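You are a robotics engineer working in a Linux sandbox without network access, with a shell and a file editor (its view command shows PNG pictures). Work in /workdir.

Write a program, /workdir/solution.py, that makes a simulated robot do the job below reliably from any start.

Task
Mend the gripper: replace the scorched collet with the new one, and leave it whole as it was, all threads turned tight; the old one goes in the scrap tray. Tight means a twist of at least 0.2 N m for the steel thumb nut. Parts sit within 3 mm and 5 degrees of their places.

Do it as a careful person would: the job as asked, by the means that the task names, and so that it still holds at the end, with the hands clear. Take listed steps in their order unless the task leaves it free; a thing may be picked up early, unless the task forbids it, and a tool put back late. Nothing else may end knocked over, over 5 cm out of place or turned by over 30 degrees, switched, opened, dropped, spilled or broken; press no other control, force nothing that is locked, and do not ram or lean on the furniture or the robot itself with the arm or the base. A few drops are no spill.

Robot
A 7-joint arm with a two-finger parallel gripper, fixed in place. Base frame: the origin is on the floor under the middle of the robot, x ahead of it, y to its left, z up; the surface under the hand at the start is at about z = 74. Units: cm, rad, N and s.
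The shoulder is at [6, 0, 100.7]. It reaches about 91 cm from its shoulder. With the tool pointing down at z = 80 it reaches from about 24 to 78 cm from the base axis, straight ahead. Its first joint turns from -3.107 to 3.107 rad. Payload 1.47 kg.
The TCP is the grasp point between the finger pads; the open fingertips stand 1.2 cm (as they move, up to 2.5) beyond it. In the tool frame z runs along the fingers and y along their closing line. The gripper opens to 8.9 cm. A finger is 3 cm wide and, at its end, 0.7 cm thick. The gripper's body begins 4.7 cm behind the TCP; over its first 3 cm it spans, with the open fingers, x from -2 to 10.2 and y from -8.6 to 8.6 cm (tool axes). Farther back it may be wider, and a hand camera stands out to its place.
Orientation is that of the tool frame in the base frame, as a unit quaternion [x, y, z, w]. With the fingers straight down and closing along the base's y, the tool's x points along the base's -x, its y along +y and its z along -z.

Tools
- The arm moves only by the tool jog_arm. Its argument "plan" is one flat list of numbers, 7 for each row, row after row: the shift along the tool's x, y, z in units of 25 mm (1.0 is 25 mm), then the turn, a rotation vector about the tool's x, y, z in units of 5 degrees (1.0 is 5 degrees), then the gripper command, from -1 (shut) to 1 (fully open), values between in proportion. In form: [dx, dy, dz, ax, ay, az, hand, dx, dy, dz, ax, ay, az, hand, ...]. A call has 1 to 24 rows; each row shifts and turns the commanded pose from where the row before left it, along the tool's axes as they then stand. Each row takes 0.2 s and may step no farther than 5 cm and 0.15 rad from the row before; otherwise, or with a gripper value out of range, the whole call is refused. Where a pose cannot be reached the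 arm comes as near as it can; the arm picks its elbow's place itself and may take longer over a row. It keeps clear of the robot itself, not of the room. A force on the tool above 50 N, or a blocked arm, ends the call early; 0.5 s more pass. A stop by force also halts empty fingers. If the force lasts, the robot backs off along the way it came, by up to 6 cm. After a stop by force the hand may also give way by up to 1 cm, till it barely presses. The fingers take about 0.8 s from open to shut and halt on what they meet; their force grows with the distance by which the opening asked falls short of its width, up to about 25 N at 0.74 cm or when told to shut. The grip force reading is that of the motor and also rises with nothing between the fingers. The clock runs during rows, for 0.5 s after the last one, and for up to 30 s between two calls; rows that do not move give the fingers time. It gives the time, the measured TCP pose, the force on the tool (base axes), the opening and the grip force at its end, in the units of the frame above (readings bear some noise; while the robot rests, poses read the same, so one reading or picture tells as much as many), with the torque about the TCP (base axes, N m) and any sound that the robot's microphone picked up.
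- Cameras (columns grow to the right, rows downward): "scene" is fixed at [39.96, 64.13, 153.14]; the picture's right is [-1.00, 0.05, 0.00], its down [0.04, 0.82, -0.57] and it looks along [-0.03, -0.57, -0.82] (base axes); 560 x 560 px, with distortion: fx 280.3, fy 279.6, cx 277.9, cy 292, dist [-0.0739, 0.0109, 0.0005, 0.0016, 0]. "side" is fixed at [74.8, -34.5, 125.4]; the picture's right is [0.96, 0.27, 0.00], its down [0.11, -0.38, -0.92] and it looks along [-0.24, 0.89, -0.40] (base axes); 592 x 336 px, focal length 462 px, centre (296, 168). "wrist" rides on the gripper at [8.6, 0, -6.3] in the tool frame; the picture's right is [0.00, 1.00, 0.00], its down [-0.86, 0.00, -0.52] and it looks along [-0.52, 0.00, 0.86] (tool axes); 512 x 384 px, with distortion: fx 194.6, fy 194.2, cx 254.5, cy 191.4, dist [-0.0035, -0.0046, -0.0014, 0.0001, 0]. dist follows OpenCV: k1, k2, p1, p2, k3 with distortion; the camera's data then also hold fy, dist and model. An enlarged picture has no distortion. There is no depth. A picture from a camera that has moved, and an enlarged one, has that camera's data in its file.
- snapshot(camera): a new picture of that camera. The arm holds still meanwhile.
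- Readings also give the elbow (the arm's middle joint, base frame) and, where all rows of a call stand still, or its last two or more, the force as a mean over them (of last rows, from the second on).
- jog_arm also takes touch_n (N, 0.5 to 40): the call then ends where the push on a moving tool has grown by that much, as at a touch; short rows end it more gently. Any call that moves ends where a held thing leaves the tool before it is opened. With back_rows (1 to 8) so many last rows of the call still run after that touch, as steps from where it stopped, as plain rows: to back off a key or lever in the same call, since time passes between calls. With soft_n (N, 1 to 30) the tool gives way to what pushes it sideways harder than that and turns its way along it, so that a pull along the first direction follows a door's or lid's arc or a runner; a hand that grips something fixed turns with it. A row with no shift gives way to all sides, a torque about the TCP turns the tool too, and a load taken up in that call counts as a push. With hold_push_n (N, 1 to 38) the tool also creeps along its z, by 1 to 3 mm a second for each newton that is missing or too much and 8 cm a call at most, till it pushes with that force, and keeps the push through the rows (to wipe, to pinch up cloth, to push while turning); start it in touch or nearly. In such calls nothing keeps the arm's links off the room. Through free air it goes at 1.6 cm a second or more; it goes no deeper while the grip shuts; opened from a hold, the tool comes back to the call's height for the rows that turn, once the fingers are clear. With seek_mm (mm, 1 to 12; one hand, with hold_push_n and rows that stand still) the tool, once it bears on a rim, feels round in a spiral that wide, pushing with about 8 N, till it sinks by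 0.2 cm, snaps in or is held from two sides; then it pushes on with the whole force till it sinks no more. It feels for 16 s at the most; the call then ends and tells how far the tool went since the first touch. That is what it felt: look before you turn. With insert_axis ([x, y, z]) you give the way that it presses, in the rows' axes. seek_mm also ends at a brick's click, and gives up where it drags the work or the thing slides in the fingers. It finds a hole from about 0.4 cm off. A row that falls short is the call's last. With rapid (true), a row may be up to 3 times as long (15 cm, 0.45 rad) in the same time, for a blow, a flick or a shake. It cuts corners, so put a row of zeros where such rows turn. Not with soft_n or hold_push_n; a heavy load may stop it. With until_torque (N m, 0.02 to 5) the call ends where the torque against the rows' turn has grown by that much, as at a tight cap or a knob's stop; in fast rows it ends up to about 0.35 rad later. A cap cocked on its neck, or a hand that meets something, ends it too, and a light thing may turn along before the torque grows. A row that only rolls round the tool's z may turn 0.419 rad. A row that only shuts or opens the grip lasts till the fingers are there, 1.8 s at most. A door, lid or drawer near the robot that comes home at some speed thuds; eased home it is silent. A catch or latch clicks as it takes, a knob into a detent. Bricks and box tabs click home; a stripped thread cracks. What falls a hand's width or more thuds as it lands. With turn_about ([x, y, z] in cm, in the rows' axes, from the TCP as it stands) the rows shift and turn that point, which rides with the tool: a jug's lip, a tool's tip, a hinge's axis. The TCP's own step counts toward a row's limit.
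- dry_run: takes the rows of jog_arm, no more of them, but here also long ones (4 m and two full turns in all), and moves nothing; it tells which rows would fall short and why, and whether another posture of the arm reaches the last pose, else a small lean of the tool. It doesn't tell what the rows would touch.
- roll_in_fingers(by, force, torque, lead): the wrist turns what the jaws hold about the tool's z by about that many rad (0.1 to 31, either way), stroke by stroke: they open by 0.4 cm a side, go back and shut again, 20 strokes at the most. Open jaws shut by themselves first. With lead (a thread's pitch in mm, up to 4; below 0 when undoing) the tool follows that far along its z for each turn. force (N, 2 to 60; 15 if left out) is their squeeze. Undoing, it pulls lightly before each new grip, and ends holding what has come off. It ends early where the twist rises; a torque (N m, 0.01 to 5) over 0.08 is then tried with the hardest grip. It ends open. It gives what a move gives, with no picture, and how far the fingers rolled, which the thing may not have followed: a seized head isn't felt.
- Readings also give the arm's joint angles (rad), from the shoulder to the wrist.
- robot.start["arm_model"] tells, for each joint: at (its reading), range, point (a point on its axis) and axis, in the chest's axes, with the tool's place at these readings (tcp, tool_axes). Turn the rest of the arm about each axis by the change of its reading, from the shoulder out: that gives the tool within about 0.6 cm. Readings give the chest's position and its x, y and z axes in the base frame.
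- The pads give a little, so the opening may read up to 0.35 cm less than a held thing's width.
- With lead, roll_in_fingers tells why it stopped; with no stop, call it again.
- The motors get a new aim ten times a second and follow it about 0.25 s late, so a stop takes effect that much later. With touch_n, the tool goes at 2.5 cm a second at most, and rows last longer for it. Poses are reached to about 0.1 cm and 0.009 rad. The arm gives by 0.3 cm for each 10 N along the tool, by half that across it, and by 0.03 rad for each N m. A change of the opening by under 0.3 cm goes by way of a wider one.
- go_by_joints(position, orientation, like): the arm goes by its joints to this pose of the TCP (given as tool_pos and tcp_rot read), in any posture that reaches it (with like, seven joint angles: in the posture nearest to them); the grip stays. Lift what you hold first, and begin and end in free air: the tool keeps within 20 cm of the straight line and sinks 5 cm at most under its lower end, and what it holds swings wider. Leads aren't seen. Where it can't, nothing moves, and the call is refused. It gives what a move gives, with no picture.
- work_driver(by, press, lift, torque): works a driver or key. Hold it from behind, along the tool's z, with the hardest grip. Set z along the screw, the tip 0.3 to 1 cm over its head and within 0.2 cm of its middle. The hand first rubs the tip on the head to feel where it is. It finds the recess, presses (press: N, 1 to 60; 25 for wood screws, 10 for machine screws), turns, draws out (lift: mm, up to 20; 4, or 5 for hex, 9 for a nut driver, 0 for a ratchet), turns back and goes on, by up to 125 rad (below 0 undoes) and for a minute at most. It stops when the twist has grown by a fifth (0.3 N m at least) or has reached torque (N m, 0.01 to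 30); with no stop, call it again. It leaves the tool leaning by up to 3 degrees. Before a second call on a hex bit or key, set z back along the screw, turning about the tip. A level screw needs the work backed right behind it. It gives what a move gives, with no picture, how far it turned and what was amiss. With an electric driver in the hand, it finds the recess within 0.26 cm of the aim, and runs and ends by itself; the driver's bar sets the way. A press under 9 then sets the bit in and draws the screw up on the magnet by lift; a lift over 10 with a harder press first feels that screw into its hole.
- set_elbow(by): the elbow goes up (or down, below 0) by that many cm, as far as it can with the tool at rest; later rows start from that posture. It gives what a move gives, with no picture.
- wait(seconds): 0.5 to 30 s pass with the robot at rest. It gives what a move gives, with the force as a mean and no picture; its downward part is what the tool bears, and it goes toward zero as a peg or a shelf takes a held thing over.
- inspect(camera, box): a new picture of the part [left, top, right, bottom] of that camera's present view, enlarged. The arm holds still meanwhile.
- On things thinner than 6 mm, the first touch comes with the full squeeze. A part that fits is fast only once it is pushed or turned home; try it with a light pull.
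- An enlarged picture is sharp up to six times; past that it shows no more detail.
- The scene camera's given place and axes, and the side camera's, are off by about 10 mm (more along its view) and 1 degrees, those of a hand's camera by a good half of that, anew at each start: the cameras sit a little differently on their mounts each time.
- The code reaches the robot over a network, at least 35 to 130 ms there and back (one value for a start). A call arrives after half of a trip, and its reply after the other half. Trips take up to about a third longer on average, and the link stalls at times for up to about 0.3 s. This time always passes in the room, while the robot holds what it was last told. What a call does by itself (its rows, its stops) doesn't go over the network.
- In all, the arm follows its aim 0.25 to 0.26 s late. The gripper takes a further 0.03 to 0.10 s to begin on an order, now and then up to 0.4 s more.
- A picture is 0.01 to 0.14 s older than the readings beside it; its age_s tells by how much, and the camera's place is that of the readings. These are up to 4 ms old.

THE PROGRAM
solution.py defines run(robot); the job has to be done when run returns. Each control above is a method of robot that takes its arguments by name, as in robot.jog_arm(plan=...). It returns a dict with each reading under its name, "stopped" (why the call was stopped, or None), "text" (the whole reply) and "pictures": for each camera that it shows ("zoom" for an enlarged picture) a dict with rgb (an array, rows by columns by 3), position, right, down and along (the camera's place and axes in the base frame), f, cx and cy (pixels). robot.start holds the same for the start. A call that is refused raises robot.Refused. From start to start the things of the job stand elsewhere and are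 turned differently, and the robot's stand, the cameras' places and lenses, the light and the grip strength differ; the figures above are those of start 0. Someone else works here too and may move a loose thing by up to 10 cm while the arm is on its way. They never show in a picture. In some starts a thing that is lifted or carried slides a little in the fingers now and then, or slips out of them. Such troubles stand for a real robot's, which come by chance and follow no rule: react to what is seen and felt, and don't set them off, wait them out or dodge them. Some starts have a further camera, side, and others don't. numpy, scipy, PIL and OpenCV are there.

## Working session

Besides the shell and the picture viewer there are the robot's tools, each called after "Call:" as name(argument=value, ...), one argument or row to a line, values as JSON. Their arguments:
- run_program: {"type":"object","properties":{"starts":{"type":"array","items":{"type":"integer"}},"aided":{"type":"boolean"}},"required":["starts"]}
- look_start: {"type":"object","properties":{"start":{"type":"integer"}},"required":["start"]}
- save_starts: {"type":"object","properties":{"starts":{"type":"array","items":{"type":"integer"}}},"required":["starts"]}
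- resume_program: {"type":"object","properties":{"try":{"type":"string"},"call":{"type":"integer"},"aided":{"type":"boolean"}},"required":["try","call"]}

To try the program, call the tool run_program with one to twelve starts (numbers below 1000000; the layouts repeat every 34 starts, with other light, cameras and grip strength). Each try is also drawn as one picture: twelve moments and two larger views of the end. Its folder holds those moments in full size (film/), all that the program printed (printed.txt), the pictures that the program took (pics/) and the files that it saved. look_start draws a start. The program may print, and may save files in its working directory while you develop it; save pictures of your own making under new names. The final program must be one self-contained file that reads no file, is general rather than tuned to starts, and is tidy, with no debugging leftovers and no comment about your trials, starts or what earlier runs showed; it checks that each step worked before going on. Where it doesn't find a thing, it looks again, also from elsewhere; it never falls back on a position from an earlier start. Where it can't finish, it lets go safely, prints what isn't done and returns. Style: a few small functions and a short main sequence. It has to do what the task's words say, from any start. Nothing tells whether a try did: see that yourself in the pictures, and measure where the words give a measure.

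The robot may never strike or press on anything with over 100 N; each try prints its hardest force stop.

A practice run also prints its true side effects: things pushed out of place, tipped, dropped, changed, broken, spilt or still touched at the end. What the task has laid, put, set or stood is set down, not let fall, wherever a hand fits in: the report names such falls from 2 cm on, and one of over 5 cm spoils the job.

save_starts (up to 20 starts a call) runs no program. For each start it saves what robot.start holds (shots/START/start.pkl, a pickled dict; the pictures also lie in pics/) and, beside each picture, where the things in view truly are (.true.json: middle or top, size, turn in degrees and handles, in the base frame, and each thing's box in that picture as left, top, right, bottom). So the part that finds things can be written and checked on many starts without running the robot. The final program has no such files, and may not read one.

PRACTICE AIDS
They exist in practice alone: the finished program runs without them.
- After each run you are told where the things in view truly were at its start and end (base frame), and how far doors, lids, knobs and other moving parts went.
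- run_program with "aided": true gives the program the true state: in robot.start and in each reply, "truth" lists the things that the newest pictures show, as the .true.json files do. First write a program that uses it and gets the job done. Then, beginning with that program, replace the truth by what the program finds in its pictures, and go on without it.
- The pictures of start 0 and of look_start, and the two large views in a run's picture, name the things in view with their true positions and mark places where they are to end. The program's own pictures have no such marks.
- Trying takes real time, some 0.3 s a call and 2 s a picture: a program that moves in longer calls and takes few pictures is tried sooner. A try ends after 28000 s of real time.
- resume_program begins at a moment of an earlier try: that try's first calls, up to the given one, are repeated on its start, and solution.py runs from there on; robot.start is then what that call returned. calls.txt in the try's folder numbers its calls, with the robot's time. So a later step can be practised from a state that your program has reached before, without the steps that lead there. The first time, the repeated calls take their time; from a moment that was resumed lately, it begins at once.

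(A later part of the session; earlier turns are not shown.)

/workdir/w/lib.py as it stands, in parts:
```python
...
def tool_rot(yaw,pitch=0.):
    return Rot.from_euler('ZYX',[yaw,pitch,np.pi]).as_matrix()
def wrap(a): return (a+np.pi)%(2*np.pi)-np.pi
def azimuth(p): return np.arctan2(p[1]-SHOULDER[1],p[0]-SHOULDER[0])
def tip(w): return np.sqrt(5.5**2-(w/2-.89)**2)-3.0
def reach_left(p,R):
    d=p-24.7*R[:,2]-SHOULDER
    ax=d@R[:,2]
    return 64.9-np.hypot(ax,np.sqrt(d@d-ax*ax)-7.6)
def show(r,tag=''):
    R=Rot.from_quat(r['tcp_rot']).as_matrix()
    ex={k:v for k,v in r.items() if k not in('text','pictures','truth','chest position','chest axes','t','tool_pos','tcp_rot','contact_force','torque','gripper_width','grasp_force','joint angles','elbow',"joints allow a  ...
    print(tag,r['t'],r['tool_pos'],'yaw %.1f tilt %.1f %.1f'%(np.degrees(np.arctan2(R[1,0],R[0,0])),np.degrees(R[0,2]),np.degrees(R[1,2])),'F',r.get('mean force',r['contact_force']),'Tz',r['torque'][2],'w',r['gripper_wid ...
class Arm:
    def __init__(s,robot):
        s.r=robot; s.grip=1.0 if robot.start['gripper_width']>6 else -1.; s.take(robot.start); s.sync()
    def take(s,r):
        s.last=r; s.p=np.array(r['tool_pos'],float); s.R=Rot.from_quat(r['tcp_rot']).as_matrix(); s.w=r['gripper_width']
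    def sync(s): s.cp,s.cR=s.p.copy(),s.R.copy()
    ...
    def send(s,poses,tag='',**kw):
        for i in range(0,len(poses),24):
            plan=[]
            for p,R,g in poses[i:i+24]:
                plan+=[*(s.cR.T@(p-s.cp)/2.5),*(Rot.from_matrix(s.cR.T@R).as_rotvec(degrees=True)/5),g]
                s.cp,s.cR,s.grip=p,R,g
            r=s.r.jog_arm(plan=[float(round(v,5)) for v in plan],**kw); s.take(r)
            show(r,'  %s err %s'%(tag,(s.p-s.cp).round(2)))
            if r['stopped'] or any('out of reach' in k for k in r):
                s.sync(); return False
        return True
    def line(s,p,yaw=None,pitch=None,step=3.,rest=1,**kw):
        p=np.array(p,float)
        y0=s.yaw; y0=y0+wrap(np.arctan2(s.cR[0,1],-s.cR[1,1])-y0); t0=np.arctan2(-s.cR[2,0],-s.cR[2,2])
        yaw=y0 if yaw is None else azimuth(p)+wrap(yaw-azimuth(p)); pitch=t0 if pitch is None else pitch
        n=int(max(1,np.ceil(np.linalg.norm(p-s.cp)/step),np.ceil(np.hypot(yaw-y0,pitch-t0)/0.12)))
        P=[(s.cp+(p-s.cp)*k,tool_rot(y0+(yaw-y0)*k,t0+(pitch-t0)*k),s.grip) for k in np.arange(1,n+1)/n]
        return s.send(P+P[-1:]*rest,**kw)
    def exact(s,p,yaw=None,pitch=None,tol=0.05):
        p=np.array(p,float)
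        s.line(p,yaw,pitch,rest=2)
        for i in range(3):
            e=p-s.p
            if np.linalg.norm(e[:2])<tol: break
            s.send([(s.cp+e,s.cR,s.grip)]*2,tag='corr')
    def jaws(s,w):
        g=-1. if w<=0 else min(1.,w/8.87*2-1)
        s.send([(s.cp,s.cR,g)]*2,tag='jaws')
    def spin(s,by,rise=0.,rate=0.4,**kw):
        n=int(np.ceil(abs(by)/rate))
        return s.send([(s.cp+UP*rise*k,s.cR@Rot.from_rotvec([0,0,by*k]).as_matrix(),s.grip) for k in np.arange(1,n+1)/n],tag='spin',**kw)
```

View /workdir/w/m.png

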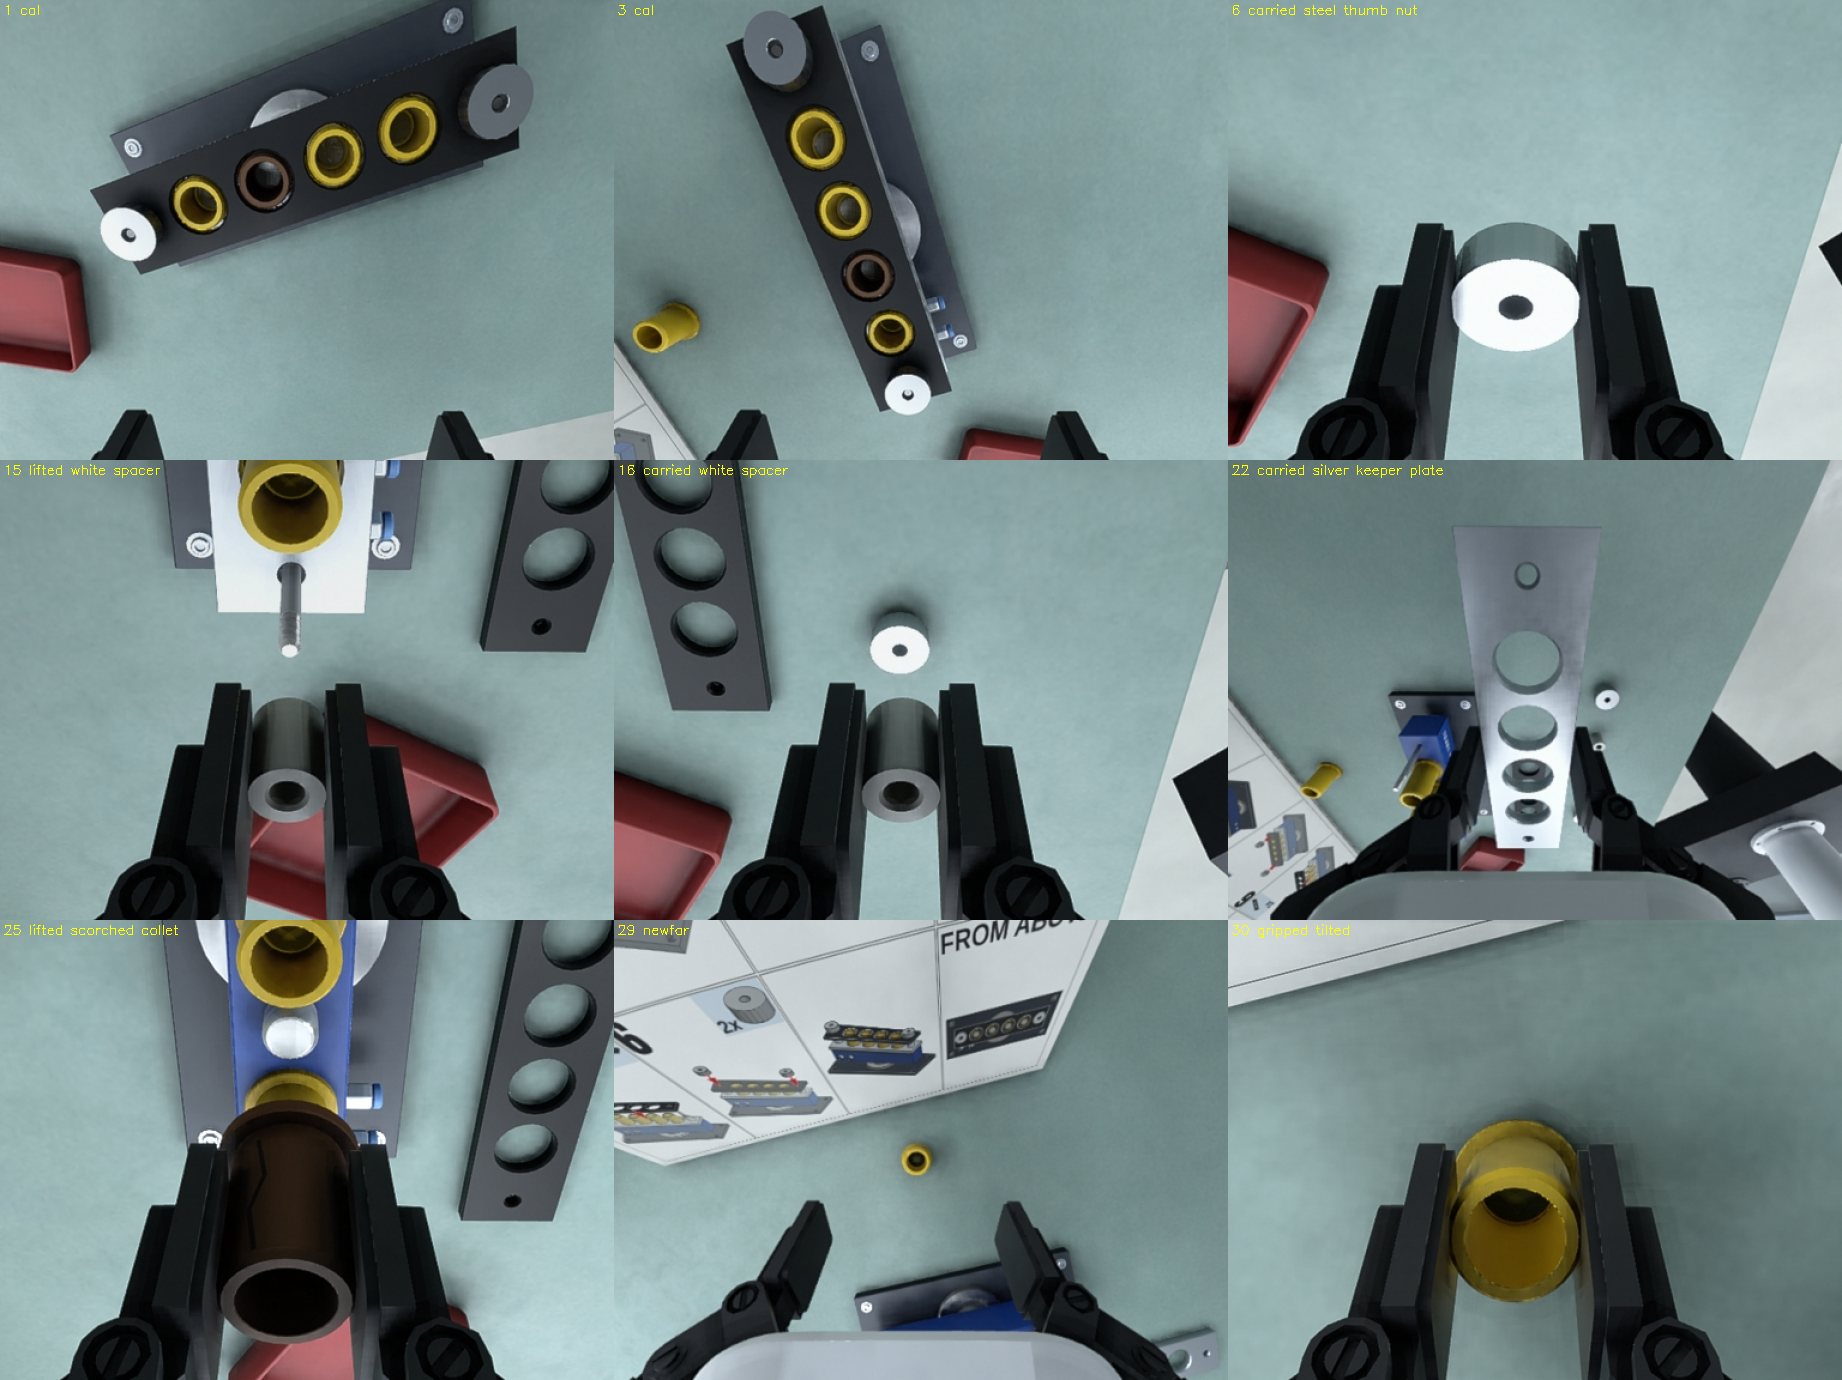

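```bash
cd /workdir; python3 w/t1.py
```

```text
[ 0.217 -0.305 -1.307 -0.001  0.004  0.007  0.018 -0.047 -0.157 -0.015  3.619  0.933  1.21   8.829  1.328  0.337  1.481] 0.19169714456020814
[ 0.187 -0.256 -1.404 -0.001  0.008 -0.005  0.011 -0.008 -0.063 -0.002  3.621  0.933  1.209  8.838  1.329  0.338  1.474] 0.1507074881124148
[[-0.016  0.004 -0.005  0.    -0.     0.   ]
 [ 0.009  0.007  0.006 -0.    -0.001 -0.   ]
 [-0.006 -0.002  0.001  0.     0.     0.   ]
 [ 0.011 -0.01  -0.001 -0.     0.001 -0.   ]]
[ 0.237 -0.34   1.12   0.001  0.01   0.005 -0.043 -0.003  0.114  0.004  3.62   0.924  1.211  8.826  1.333  0.327  1.5  ] 0.20746707033912817
[ 0.242 -0.334  0.896 -0.002  0.007  0.01   0.014 -0.02   0.278 -0.002  3.631  0.928  1.216  8.869  1.337  0.328  1.471] 0.15497838427932573
[[ 0.002 -0.007 -0.003 -0.001 -0.     0.   ]
 [ 0.     0.013  0.006 -0.    -0.004 -0.001]
 [-0.021  0.014  0.005  0.     0.002  0.001]
 [ 0.016 -0.024 -0.009  0.001  0.    -0.   ]]
```

View /workdir/w/m.png

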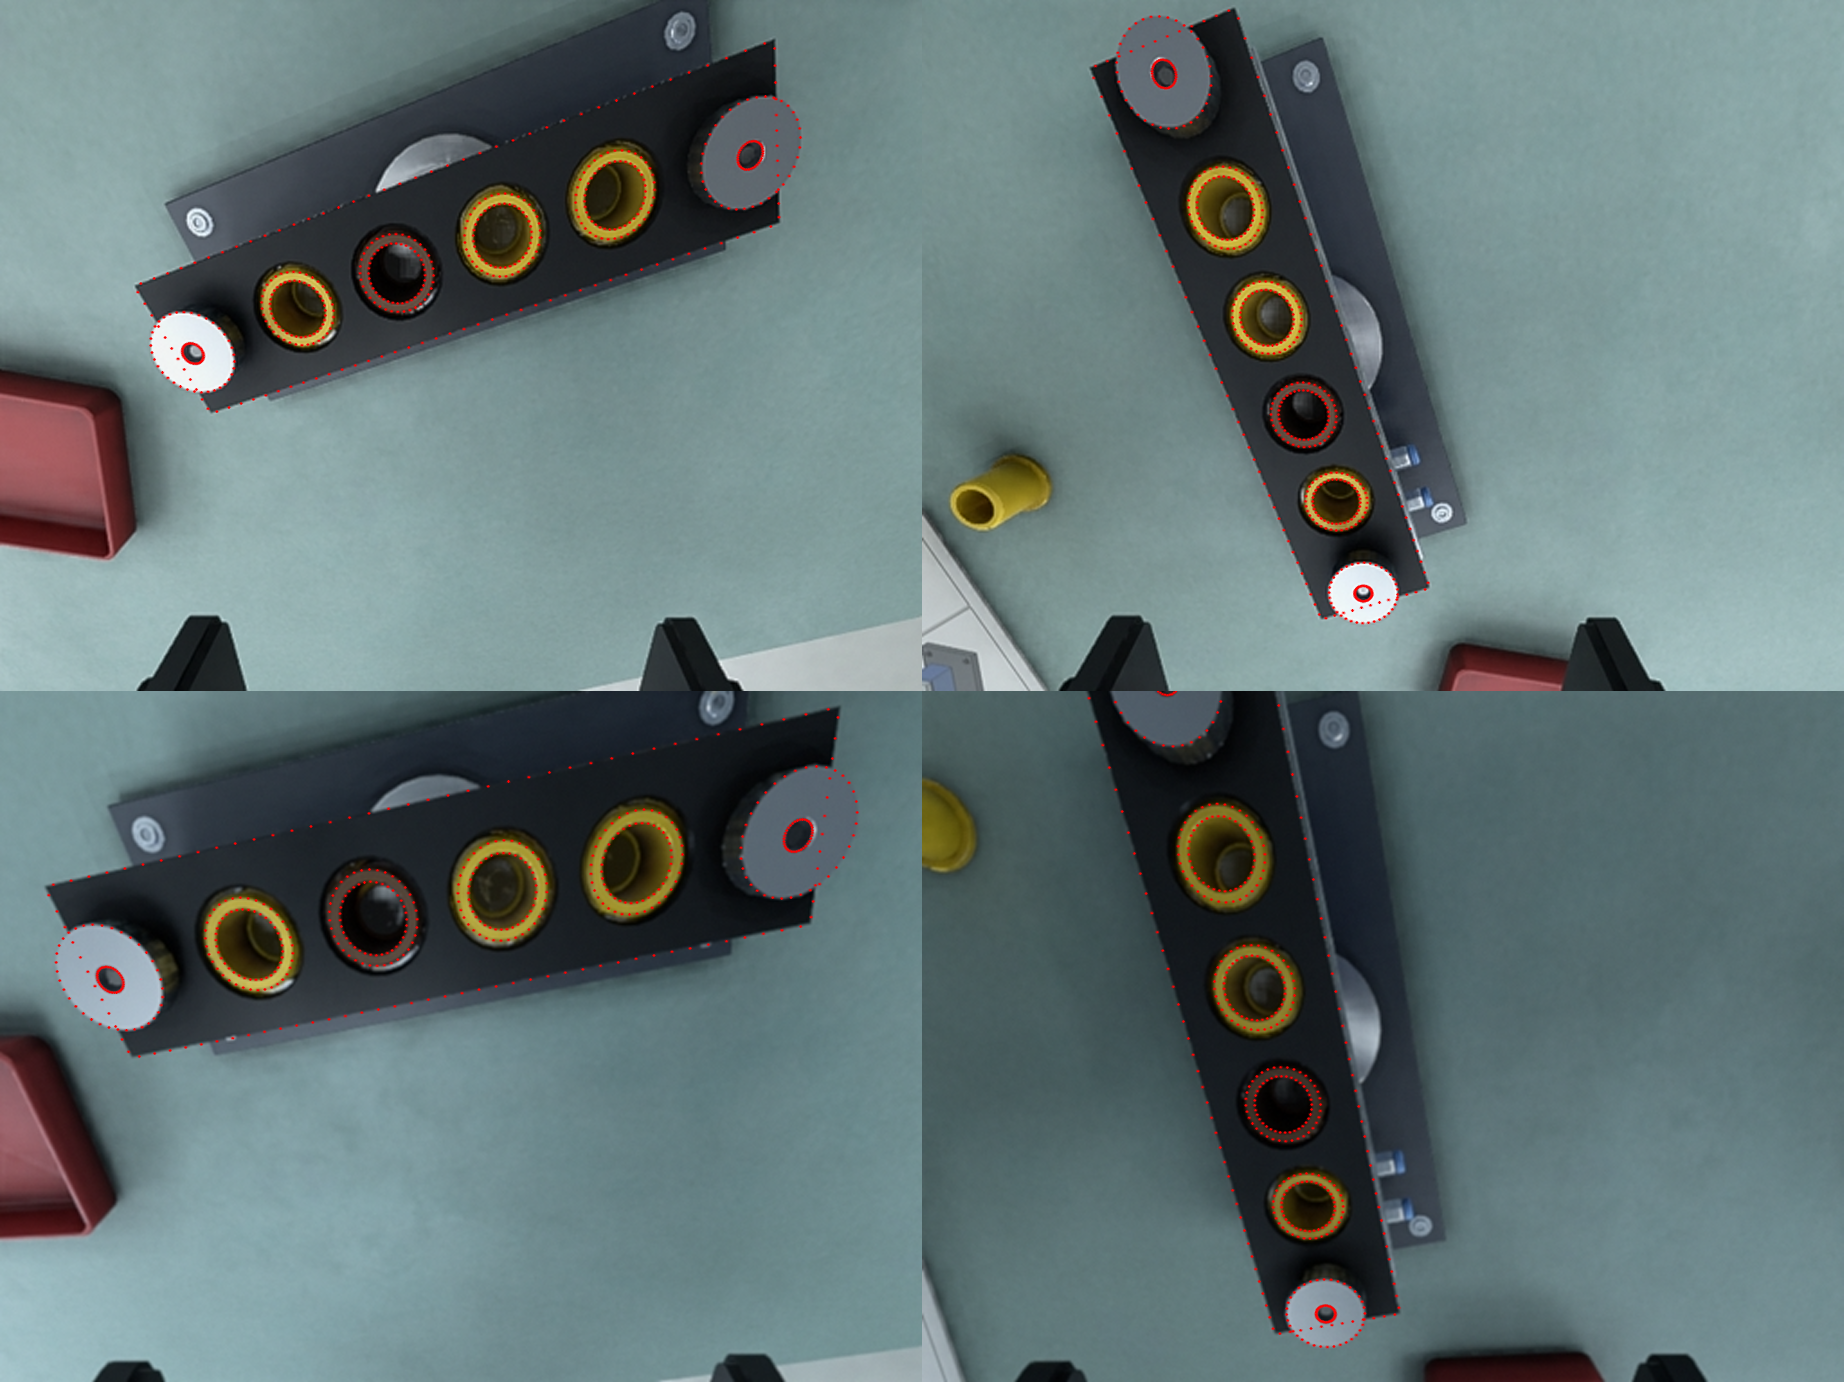

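```bash
cd /workdir; python3 - <<'E'
s=open('w/lib.py').read()
s=s.replace("def show(r,tag=''):","LOG=None\ndef log(*a):\n    global LOG\n    if LOG is None: LOG=open('log.txt','w')\n    print(*a,file=LOG,flush=True)\ndef show(r,tag=''):").replace("    print(tag,r['t']","    log(tag,r['t']")
s=s.replace("            if r['stopped'] or any(","            if not r['stopped'] and np.linalg.norm(s.p-s.cp)<.5 and s.track and len(plan)>7 and not any(np.abs(plan[-7:-1])>1e-6): s.cp=s.cp+.3*(s.p-s.cp)\n            if r['stopped'] or any(")
s=s.replace("s.r=robot;","s.r=robot; s.track=True;")
s=s.replace("        for i in range(3):\n            e=p-s.p\n            if np.linalg.norm(e[:2])<tol: break\n            s.send([(s.cp+e,s.cR,s.grip)]*2,tag='corr')\n","")
open('w/lib.py','w').write(s)
E
cat > w/aided.py <<'E'
SHOTS=[]
def shot(a,tag,box=(0,0,512,384)):
    r=a.r.inspect(camera='wrist',box=list(box))
    pic=list(r['pictures'].values())[0]
    SHOTS.append(dict(tag=tag,pic=pic,p=a.p.copy(),R=a.R.copy(),cp=a.cp.copy(),cR=a.cR.copy(),w=a.w,truth=r.get('truth'),q=a.last['joint angles']))
    return r.get('truth',[])
def near(T,name,p):
    c=[t for t in T if t['name']==name]
    return min(c,key=lambda t:np.linalg.norm(np.array(t['centre'][:2])-p[:2])) if c else None
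NUT,BLACK,KEEPER,SPACER='steel thumb nut','black stripper plate','silver keeper plate','white spacer'
PART={NUT:(2.7,1.5,.15),BLACK:(4.8,.8,.1),KEEPER:(4.8,.8,.1),SPACER:(1.6,2.,.3),'scorched collet':(2.6,4,1.3),'new collet':(2.6,4,1.3)}
HAND=[160,180,352,324]; FULL=[0,0,512,384]
class Lost(Exception): pass
def over(a,p,yaw,pitch=0.,z=89.):
    if a.cp[2]<z-.5: a.line([*a.cp[:2],z],rest=0)
    a.line([*p[:2],z],yaw,pitch,step=4,rest=2)
def grasp(a,name,foot,yaw):
    w,h,lift=PART[name]
    over(a,foot,yaw)
    if foot[2]<75:
        a.grip=1.
        for k in range(3):
            a.line(foot+UP*11,rest=4)
            t=near(shot(a,'hover '+name,[128,100,384,292] if w<4 else FULL),name,foot) or near(shot(a,'wide'),name,foot)
            if t is None: overview(a,'missing'); raise Lost
            q=np.array([*t['centre'][:2],74.]); d=np.linalg.norm(q-foot); foot=q
            if w>4: yaw=yaw+wrap(2*(np.radians(t['yaw'])-yaw))/2
            if d<1: break
            log('EVENT moved',name,d,t); a.line(foot+UP*15,yaw)
        if t['tilt']>10: log('EVENT tilted',t); raise Lost
    a.jaws(w+1.6)
    g=foot+UP*(lift+tip(w))
    a.line(g+UP*min(h+.5,2.),yaw,0,rest=2)
    if not a.line(g,yaw,0,rest=2,touch_n=8): log('EVENT hit',name)
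    a.jaws(0)
def inhand(a,name,tag):
    if a.w<1:
        log('EVENT lost',name,tag,a.last['text']); a.r.wait(seconds=2); a.sync(); a.grip=1.
        a.line([*a.cp[:2],89.],rest=4); T=shot(a,'lost '+name); log('LOSTAT',a.p,[t for t in T if t['name']==name])
        T=overview(a,'lost '+name); log('LOSTAT',[t for t in T if t['name']==name]); raise Lost
    T=shot(a,tag+' '+name,HAND if PART[name][0]<4 else FULL); t=near(T,name,a.p)
    log('HAND',tag,name,a.w,t and (a.R.T@(t['centre']-a.p)).round(2),t and (t['yaw'],t['tilt']))
    return t
def lift(a,name):
    a.line([*a.cp[:2],89.],step=1.,touch_n=10); inhand(a,name,'lifted')
def touch(a,g,n=5):
    for k in range(3):
        z=a.p[2]
        if a.line(g,step=.12,touch_n=n) or abs(a.p[2]-z)<.08: return
def put(a,name,foot,yaw,top=None):
    w,h,lift=PART[name]
    over(a,foot,yaw); t=inhand(a,name,'carried')
    off=np.array(t['centre'])-a.p-UP*h/2
    g=foot-off
    if top:
        a.line(g+UP*(top-foot[2]+.3),yaw,0,rest=2)
        if not a.line(a.cp-UP*min(.9,top-foot[2]+.1),step=.15,touch_n=5): log('BLOCKED',name,(a.p-g).round(2))
    if a.cp[2]>g[2]+.5: a.line(g+UP*.4,touch_n=6 if top else 20,step=2,rest=0)
    if a.w<1: inhand(a,name,'lowering')
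    touch(a,g-UP*.3)
    log('PUT',name,(a.p-g).round(2))
def release(a,name):
    a.jaws(PART[name][0]+1.6); a.line([*a.cp[:2],89.],rest=0)
def overview(a,tag):
    az=azimuth(a.c); rad=np.array([np.cos(az),np.sin(az),0]); a.grip=1.
    a.line([*a.cp[:2],max(a.cp[2],89)],rest=0)
    a.line(a.c-rad*8+UP*104,az,-.5,rest=3); return shot(a,'over '+tag)
def unscrew(a,stud):
    az=azimuth(stud); over(a,stud,az-2.55); a.jaws(4.2)
    a.line(stud+UP*(.15+tip(2.7)),az-2.55,0,rest=2)
    for k in range(14):
        a.jaws(0); a.spin(-5.1,.065)
        if k>=7:
            z=a.cp.copy()
            if a.line(a.cp+UP*.9,step=.15,touch_n=6): log('OFF',k); return
            a.line(z)
        a.jaws(4.); a.spin(5.1)
def screw(a,stud):
    for k in range(14):
        if not a.spin(5.1,-.07,rate=.33,until_torque=.22):
            a.jaws(4); r=a.r.roll_in_fingers(by=5,lead=1,torque=.35); a.take(r); a.sync(); show(r,'ROLL')
            log('TIGHT',k,near(shot(a,'tight',HAND),NUT,stud))
            if r['stopped']: return
            a.line(a.cp,azimuth(stud)+2.55); a.jaws(0); continue
        a.jaws(4.); a.spin(-5.1); a.jaws(0)
def job(robot):
    a=Arm(robot); T=robot.start['truth']
    t=near(T,BLACK,a.p); a.c=c=np.array([*t['centre'][:2],0.]); yaw=np.radians(t['yaw'])
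    u=np.array([np.cos(yaw),np.sin(yaw),0]); n=np.cross(UP,u); az=azimuth(c); rad=np.array([np.cos(az),np.sin(az),0])
    old=np.array([*near(T,'scorched collet',c)['centre'][:2],79.8])
    a.line(a.p+UP*.1,azimuth(a.p)+2.2*np.sign(a.yaw-azimuth(a.p)))
    R=tool_rot(az,-.5); p=c-rad*8+UP*104
    a.take(robot.go_by_joints(position=list(p),orientation=list(Rot.from_matrix(R).as_quat()),like=[az,.2,0,1.2,0,1.2,0])); a.sync()
    T=T+overview(a,'first')
    new=np.array(near(T,'new collet',c)['centre']); tray=near(T,'scrap tray',c); log('NEW',new,'TRAY',tray)
    a.track=False
    for y,pt in ((0,-.5),(0,-.2),(.8,-.5),(1.57,-.5),(1.57,0),(2.5,0),(2.5,.25),(-.8,-.4),(-1.57,-.5),(-1.57,0),(-2.5,0),(-2.5,.25)):
        R=tool_rot(az+y,pt); p=c+UP*83.8-R@np.array([1.5,0,12.])
        while reach_left(p,R)<1: p=p-rad*.5
        a.line(p,az+y,pt,rest=4); shot(a,'cal',[96,30,416,270])
    a.track=True
    cand=[c+u*x+n*y for x,y in((-14,-21),(-7,-21),(0,-21),(7,-21),(14,-21),(21,-21),(-21,-21))]
    small=[q+UP*74 for q in cand if np.linalg.norm((q-new)[:2])>7][:5]
    studs=[c-u*8.8,c+u*8.8]
    sb=c-n*12-u*9+UP*74; sk=c-n*12+u*13+UP*74
    def move(name,src,dst,top=None,y=yaw,got=False):
        try:
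            if not got: grasp(a,name,src,yaw)
            lift(a,name); put(a,name,dst,y,top)
            if name==NUT and top: screw(a,dst)
            release(a,name)
        except Lost: log('GAVE UP',name)
    q=new-UP*2
    if reach_left(q+UP*15,tool_rot(az))<1 or (new-c)@n>0:
        an=azimuth(q)
        for pt in np.arange(-.3,-1,-.1):
            R=tool_rot(an,pt); g=q+UP*2.8-R[:,2]*1.7
            if min(reach_left(g,R),reach_left(g+UP*13,R))>1.5: break
        a.line(g+UP*13-R[:,2]*3,an,pt,rest=3); t=near(shot(a,'newfar',[128,100,384,292]),'new collet',q) or near(shot(a,'wide'),'new collet',q)
        d=np.array(t['centre'])-new
        if np.linalg.norm(d)>1: log('EVENT moved new',d,t); q=q+d; g=g+d
        a.jaws(4.5); a.line(g+UP*5,an,pt);a.line(g,an,pt,rest=2,touch_n=8); a.jaws(0)
        try:
            a.line(g+UP*13); inhand(a,'new collet','tilted'); d=small[4]; a.line([*(g+d-q)[:2],90]); inhand(a,'new collet','tilted2'); a.line(g+d-q+UP*.4); touch(a,g+d-q-UP*.4); a.jaws(5); a.line(a.cp+UP*8)
        except Lost: pass
    else: move('new collet',q,small[4])
    for i in(0,1):
        unscrew(a,studs[i]+UP*83.8); move(NUT,None,small[3*i],got=True)
    for name,src,dst in((BLACK,c+UP*83,sb),(SPACER,studs[0]+UP*81,small[1]),(SPACER,studs[1]+UP*81,small[2]),(KEEPER,c+UP*80.2,sk),('scorched collet',old,np.array([*tray['centre'][:2],74.4]))):
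        move(name,src,dst)
    overview(a,'apart')
    for name,src,dst,top in(('new collet',small[4],old,81.3),(KEEPER,sk,c+UP*80.2,85.1),(SPACER,small[1],studs[0]+UP*81,85.1),(SPACER,small[2],studs[1]+UP*81,85.1),(BLACK,sb,c+UP*83,85.1)):
        move(name,src,dst,top)
    for i in(0,1):
        move(NUT,small[3*i],studs[i]+UP*84.5,85.1,azimuth(studs[i])+2.55)
    overview(a,'end')
def run(robot):
    try: job(robot)
    finally: pickle.dump(SHOTS,open('shots.pkl','wb'))
E
cat w/lib.py w/aided.py > solution.py; python3 -m py_compile solution.py
```

```text
(no output)
```

Call:
run_program(
  starts=[1,2,3,4,6,7],
  aided=true,
)

```text
start 1: the program ran to its end; ended at 1175 s after 481 calls; force stops 0; side effects: none; picture: runs/010_start1/film.png
truly, at the start (base frame, cm): collet middle [60.5, -9.6, 81.8], turned -90.0 degrees; new collet middle [71.0, -11.0, 76.0], turned 139.0 degrees; collet middle [60.5, -16.8, 81.8], turned -90.0 degrees; collet middle [60.5, -20.4, 81.8], turned -90.0 degrees; silver keeper plate middle [60.5, -15.0, 80.6], turned -90.0 degrees; black stripper plate middle [60.5, -15.0, 83.4], turned -90.0 degrees; white spacer middle [60.5, -6.2, 82.0], turned -90.0 degrees; steel thumb nut middle [60.5, -6.2, 84.5], turned -90.0 degrees; steel thumb nut middle [60.5, -23.8, 84.5], turned -90.0 degrees; scorched collet middle [60.5, -13.2, 81.8], turned -90.0 degrees; scrap top [62.1, 6.3, 74.4], turned -100.0 degrees
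truly, at the end (base frame, cm): collet middle [60.5, -9.6, 81.8], turned -90.0 degrees; new collet middle [60.5, -13.2, 81.8], turned 138.0 degrees; collet middle [60.5, -16.8, 81.8], turned -90.0 degrees; collet middle [60.5, -20.4, 81.8], turned -90.0 degrees; silver keeper plate middle [44.4, -35.1, 74.4], turned -103.0 degrees; black stripper plate middle [60.5, -14.9, 82.2], turned -90.0 degrees; white spacer middle [60.5, -6.2, 80.8], turned -90.0 degrees; steel thumb nut middle [60.5, -6.2, 84.5], turned 87.0 degrees; steel thumb nut middle [60.5, -23.8, 84.5], turned 87.0 degrees; scorched collet middle [62.1, 6.4, 76.4], turned -90.0 degrees; scrap top [62.1, 6.3, 74.4], turned -100.0 degrees; scrap tray middle [62.1, 6.3, 75.5], turned -100.0 degrees; leaflet middle [90.4, -14.4, 87.3], turned -80.0 degrees

start 2: the program ran to its end; ended at 829 s after 402 calls; force stops 0; side effects: none; picture: runs/010_start2/film.png
truly, at the start (base frame, cm): collet middle [60.2, 32.5, 81.8], turned -45.0 degrees; new collet middle [81.7, 22.8, 76.0], turned -35.0 degrees; collet middle [65.3, 27.4, 81.8], turned -45.0 degrees; collet middle [67.8, 24.8, 81.8], turned -45.0 degrees; silver keeper plate middle [64.0, 28.6, 80.6], turned -45.0 degrees; black stripper plate middle [64.0, 28.6, 83.4], turned -45.0 degrees; white spacer middle [57.8, 34.9, 82.0], turned -45.0 degrees; white spacer middle [70.2, 22.4, 82.0], turned -45.0 degrees; steel thumb nut middle [57.8, 34.9, 84.5], turned -45.0 degrees; steel thumb nut middle [70.2, 22.4, 84.5], turned -45.0 degrees; scorched collet middle [62.7, 29.9, 81.8], turned -45.0 degrees; scrap top [41.3, 48.1, 74.4], turned -31.0 degrees
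truly, at the end (base frame, cm): collet middle [60.2, 32.4, 81.8], turned -45.0 degrees; new collet middle [62.7, 29.9, 81.8], turned -34.0 degrees; collet middle [65.3, 27.4, 81.8], turned -45.0 degrees; collet middle [67.8, 24.8, 81.8], turned -45.0 degrees; silver keeper plate middle [64.0, 28.7, 80.6], turned -45.0 degrees; black stripper plate middle [64.0, 28.6, 83.4], turned -45.0 degrees; white spacer middle [57.7, 34.8, 82.0], turned -45.0 degrees; white spacer middle [70.2, 22.4, 82.0], turned -45.0 degrees; steel thumb nut middle [57.8, 34.9, 84.5], turned 24.0 degrees; steel thumb nut middle [70.2, 22.4, 84.5], turned 117.0 degrees; scorched collet middle [41.2, 48.2, 76.4], turned -45.0 degrees; scrap top [41.3, 48.1, 74.4], turned -31.0 degrees; leaflet middle [78.4, 50.7, 87.3], turned -48.0 degrees; scrap tray middle [41.3, 48.1, 75.5], turned -31.0 degrees

start 3: the program ran to its end; ended at 903 s after 419 calls; force stops 0; side effects: none; picture: runs/010_start3/film.png
truly, at the start (base frame, cm): collet middle [60.5, -19.6, 81.8], turned -90.0 degrees; new collet middle [54.6, -47.9, 76.0], turned -165.0 degrees; collet middle [60.5, -26.8, 81.8], turned -90.0 degrees; collet middle [60.5, -30.4, 81.8], turned -90.0 degrees; silver keeper plate middle [60.5, -25.0, 80.6], turned -90.0 degrees; black stripper plate middle [60.5, -25.0, 83.4], turned -90.0 degrees; white spacer middle [60.5, -33.8, 82.0], turned -90.0 degrees; steel thumb nut middle [60.5, -16.2, 84.5], turned -90.0 degrees; steel thumb nut middle [60.5, -33.8, 84.5], turned -90.0 degrees; scorched collet middle [60.5, -23.2, 81.8], turned -90.0 degrees; scrap top [69.7, 2.1, 74.4], turned -99.0 degrees
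truly, at the end (base frame, cm): collet middle [60.5, -19.5, 81.8], turned -90.0 degrees; new collet middle [60.5, -23.1, 81.8], turned -165.0 degrees; collet middle [60.5, -26.8, 81.8], turned -90.0 degrees; collet middle [60.5, -30.4, 81.8], turned -90.0 degrees; silver keeper plate middle [60.5, -25.0, 81.3], turned -90.0 degrees; black stripper plate middle [60.4, -24.9, 83.2], turned -90.0 degrees; white spacer middle [44.0, -18.6, 75.0], turned -88.0 degrees; steel thumb nut middle [60.5, -16.2, 84.4], turned -126.0 degrees; steel thumb nut middle [60.5, -33.8, 84.3], turned -156.0 degrees; scorched collet middle [69.7, 2.2, 76.4], turned -90.0 degrees; scrap top [69.7, 2.1, 74.4], turned -99.0 degrees; scrap tray middle [69.7, 2.1, 75.5], turned -99.0 degrees; leaflet middle [87.0, -34.8, 87.3], turned -94.0 degrees

start 4: the program ran to its end; ended at 991 s after 462 calls; force stops 0; side effects: none; picture: runs/010_start4/film.png
truly, at the start (base frame, cm): collet middle [56.6, 36.0, 81.8], turned -45.0 degrees; new collet middle [63.6, 14.9, 76.0], turned 13.0 degrees; collet middle [61.7, 30.9, 81.8], turned -45.0 degrees; collet middle [64.3, 28.4, 81.8], turned -45.0 degrees; silver keeper plate middle [60.5, 32.2, 80.6], turned -45.0 degrees; black stripper plate middle [60.5, 32.2, 83.4], turned -45.0 degrees; white spacer middle [54.2, 38.4, 82.0], turned -45.0 degrees; white spacer middle [66.7, 26.0, 82.0], turned -45.0 degrees; steel thumb nut middle [54.2, 38.4, 84.5], turned -45.0 degrees; steel thumb nut middle [66.7, 26.0, 84.5], turned -45.0 degrees; scorched collet middle [59.2, 33.4, 81.8], turned -45.0 degrees; scrap top [38.6, 46.0, 74.4], turned -72.0 degrees; scrap tray middle [38.6, 46.0, 75.5], turned -72.0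 degrees
truly, at the end (base frame, cm): collet middle [56.7, 36.0, 81.8], turned -45.0 degrees; new collet middle [59.2, 33.4, 81.8], turned 13.0 degrees; collet middle [61.7, 30.9, 81.8], turned -45.0 degrees; collet middle [64.3, 28.4, 81.8], turned -45.0 degrees; silver keeper plate middle [60.5, 32.1, 81.1], turned -45.0 degrees; black stripper plate middle [60.4, 32.2, 83.9], turned -45.0 degrees; white spacer middle [66.7, 25.9, 83.1], turned -45.0 degrees; steel thumb nut middle [54.2, 38.4, 84.5], turned -157.0 degrees; steel thumb nut middle [66.7, 26.0, 85.6], turned 9.0 degrees; scorched collet middle [38.8, 46.1, 76.4], turned -45.0 degrees; scrap top [38.6, 46.0, 74.4], turned -72.0 degrees; scrap tray middle [38.6, 46.0, 75.5], turned -72.0 degrees; leaflet middle [74.0, 53.2, 87.3], turned -43.0 degrees

start 6: the program ran to its end; ended at 977 s after 421 calls; force stops 0; side effects: none; picture: runs/010_start6/film.png
truly, at the start (base frame, cm): collet middle [53.1, 46.6, 81.8], turned -45.0 degrees; new collet middle [63.5, 47.3, 76.0], turned -4.0 degrees; collet middle [58.2, 41.5, 81.8], turned -45.0 degrees; collet middle [60.7, 39.0, 81.8], turned -45.0 degrees; silver keeper plate middle [56.9, 42.8, 80.6], turned -45.0 degrees; black stripper plate middle [56.9, 42.8, 83.4], turned -45.0 degrees; white spacer middle [63.1, 36.6, 82.0], turned -45.0 degrees; steel thumb nut middle [50.7, 49.0, 84.5], turned -45.0 degrees; steel thumb nut middle [63.1, 36.6, 84.5], turned -45.0 degrees; scorched collet middle [55.6, 44.1, 81.8], turned -45.0 degrees; scrap top [40.2, 59.7, 74.4], turned -63.0 degrees
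truly, at the end (base frame, cm): collet middle [53.1, 46.6, 81.8], turned -45.0 degrees; new collet middle [42.8, 20.0, 76.0], turned 5.0 degrees; collet middle [58.2, 41.5, 81.8], turned -45.0 degrees; collet middle [60.7, 39.0, 81.8], turned -45.0 degrees; silver keeper plate middle [56.9, 42.8, 80.7], turned -45.0 degrees; black stripper plate middle [56.9, 42.8, 83.5], turned -45.0 degrees; white spacer middle [63.1, 36.5, 82.3], turned -45.0 degrees; steel thumb nut middle [50.7, 49.0, 84.5], turned -53.0 degrees; steel thumb nut middle [63.1, 36.6, 84.8], turned -158.0 degrees; scorched collet middle [40.3, 59.9, 76.4], turned -45.0 degrees; scrap top [40.2, 59.7, 74.4], turned -63.0 degrees; scrap tray middle [40.2, 59.7, 75.5], turned -63.0 degrees; leaflet middle [71.9, 63.6, 87.3], turned -38.0 degrees

start 7: the program ran to its end; ended at 995 s after 453 calls; force stops 0; side effects: none; picture: runs/010_start7/film.png
truly, at the start (base frame, cm): collet middle [60.5, -14.6, 81.8], turned -90.0 degrees; new collet middle [57.9, -37.4, 76.0], turned 109.0 degrees; collet middle [60.5, -21.8, 81.8], turned -90.0 degrees; collet middle [60.5, -25.4, 81.8], turned -90.0 degrees; silver keeper plate middle [60.5, -20.0, 80.6], turned -90.0 degrees; black stripper plate middle [60.5, -20.0, 83.4], turned -90.0 degrees; white spacer middle [60.5, -11.2, 82.0], turned -90.0 degrees; white spacer middle [60.5, -28.8, 82.0], turned -90.0 degrees; steel thumb nut middle [60.5, -11.2, 84.5], turned -90.0 degrees; steel thumb nut middle [60.5, -28.8, 84.5], turned -90.0 degrees; scorched collet middle [60.5, -18.2, 81.8], turned -90.0 degrees; scrap top [53.1, 8.2, 74.4], turned -62.0 degrees
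truly, at the end (base frame, cm): collet middle [60.5, -14.6, 81.8], turned -90.0 degrees; new collet middle [60.5, -18.2, 81.8], turned 108.0 degrees; collet middle [60.5, -21.8, 81.8], turned -90.0 degrees; collet middle [60.5, -25.4, 81.8], turned -90.0 degrees; silver keeper plate middle [60.5, -20.0, 81.0], turned -90.0 degrees; black stripper plate middle [60.5, -19.9, 83.8], turned -90.0 degrees; white spacer middle [60.5, -11.2, 81.9], turned -91.0 degrees; white spacer middle [60.5, -28.8, 83.0], turned -89.0 degrees; steel thumb nut middle [60.5, -11.2, 84.5], turned -169.0 degrees; steel thumb nut middle [60.5, -28.8, 85.5], turned -39.0 degrees; scorched collet middle [53.2, 8.2, 76.4], turned -90.0 degrees; scrap top [53.1, 8.2, 74.4], turned -62.0 degrees; scrap tray middle [53.1, 8.2, 75.5], turned -62.0 degrees; leaflet middle [89.9, -11.3, 87.3], turned -72.0 degrees
```

```bash
cd /workdir; for d in runs/010*; do echo $d; grep -E "^(EVENT|LOSTAT|GAVE|BLOCKED|OFF)" $d/log.txt | cut -c1-260; done; du -sh runs; df -h . | tail -1
```

```text
runs/010_start1
OFF 7
OFF 7
EVENT hit silver keeper plate
EVENT lost silver keeper plate lifted t: 430.3
LOSTAT [ 48.56 -28.09  88.99] [{'name': 'silver keeper plate', 'centre': [44.4, -35.1, 74.4], 'size': [20.5, 4.8, 0.8], 'yaw': -103.0, 'tilt': 0, 'foot_top_z': [74.0, 74.8]}]
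LOSTAT [{'name': 'silver keeper plate', 'centre': [44.4, -35.1, 74.4], 'size': [20.5, 4.8, 0.8], 'yaw': -103.0, 'tilt': 0, 'foot_top_z': [74.0, 74.8]}]
GAVE UP silver keeper plate
runs/010_start2
OFF 7
OFF 7
runs/010_start3
OFF 7
EVENT lost steel thumb nut carried t: 165.8
LOSTAT [ 39.46 -11.02  89.01] [{'name': 'steel thumb nut', 'centre': [41.0, -11.5, 74.7], 'size': [2.7, 2.7, 1.5], 'yaw': -117.0, 'tilt': 0, 'foot_top_z': [74.0, 75.5]}, {'name': 'steel thumb nut', 'centre': [60.5, -33.8, 84.5], 'size': [2.7, 2.7, 1.5], 'yaw':
LOSTAT [{'name': 'steel thumb nut', 'centre': [41.0, -11.5, 74.7], 'size': [2.7, 2.7, 1.5], 'yaw': -117.0, 'tilt': 0, 'foot_top_z': [74.0, 75.5]}, {'name': 'steel thumb nut', 'centre': [60.5, -33.8, 84.5], 'size': [2.7, 2.7, 1.5], 'yaw': -90.0, 'tilt': 0, 'foo
GAVE UP steel thumb nut
OFF 7
EVENT lost white spacer lifted t: 510.3
LOSTAT [ 39.59 -24.98  88.98] [{'name': 'white spacer', 'centre': [60.5, -16.2, 82.0], 'size': [1.6, 1.6, 2.0], 'yaw': -90.0, 'tilt': 0, 'foot_top_z': [81.0, 83.0]}, {'name': 'white spacer', 'centre': [44.0, -18.6, 75.0], 'size': [1.6, 1.6, 2.0], 'yaw': -88.0,
LOSTAT [{'name': 'white spacer', 'centre': [60.5, -16.2, 82.0], 'size': [1.6, 1.6, 2.0], 'yaw': -90.0, 'tilt': 0, 'foot_top_z': [81.0, 83.0]}, {'name': 'white spacer', 'centre': [44.0, -18.6, 75.0], 'size': [1.6, 1.6, 2.0], 'yaw': -88.0, 'tilt': 0, 'foot_top_z
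GAVE UP white spacer
EVENT moved steel thumb nut 1.581138830084189 {'name': 'steel thumb nut', 'centre': [41.0, -11.5, 74.7], 'size': [2.7, 2.7, 1.5], 'yaw': -117.0, 'tilt': 0, 'foot_top_z': [74.0, 75.5]}
runs/010_start4
OFF 7
OFF 7
BLOCKED white spacer [ 0.05 -0.    3.86]
BLOCKED steel thumb nut [-0.01 -0.01  0.36]
runs/010_start6
OFF 7
OFF 7
EVENT lost new collet lifted t: 416.1
LOSTAT [52.12 18.28 89.05] [{'name': 'new collet', 'centre': [42.8, 20.0, 76.0], 'size': [3.3, 3.3, 4.0], 'yaw': 5.0, 'tilt': 0, 'foot_top_z': [74.0, 78.0]}]
LOSTAT [{'name': 'new collet', 'centre': [42.8, 20.0, 76.0], 'size': [3.3, 3.3, 4.0], 'yaw': 5.0, 'tilt': 0, 'foot_top_z': [74.0, 78.0]}]
GAVE UP new collet
BLOCKED steel thumb nut [0.1  0.03 0.43]
runs/010_start7
OFF 7
OFF 7
BLOCKED white spacer [ 0.06 -0.02  3.84]
427M	runs
/dev/vda        252G  1.9G   80G   3% /
```

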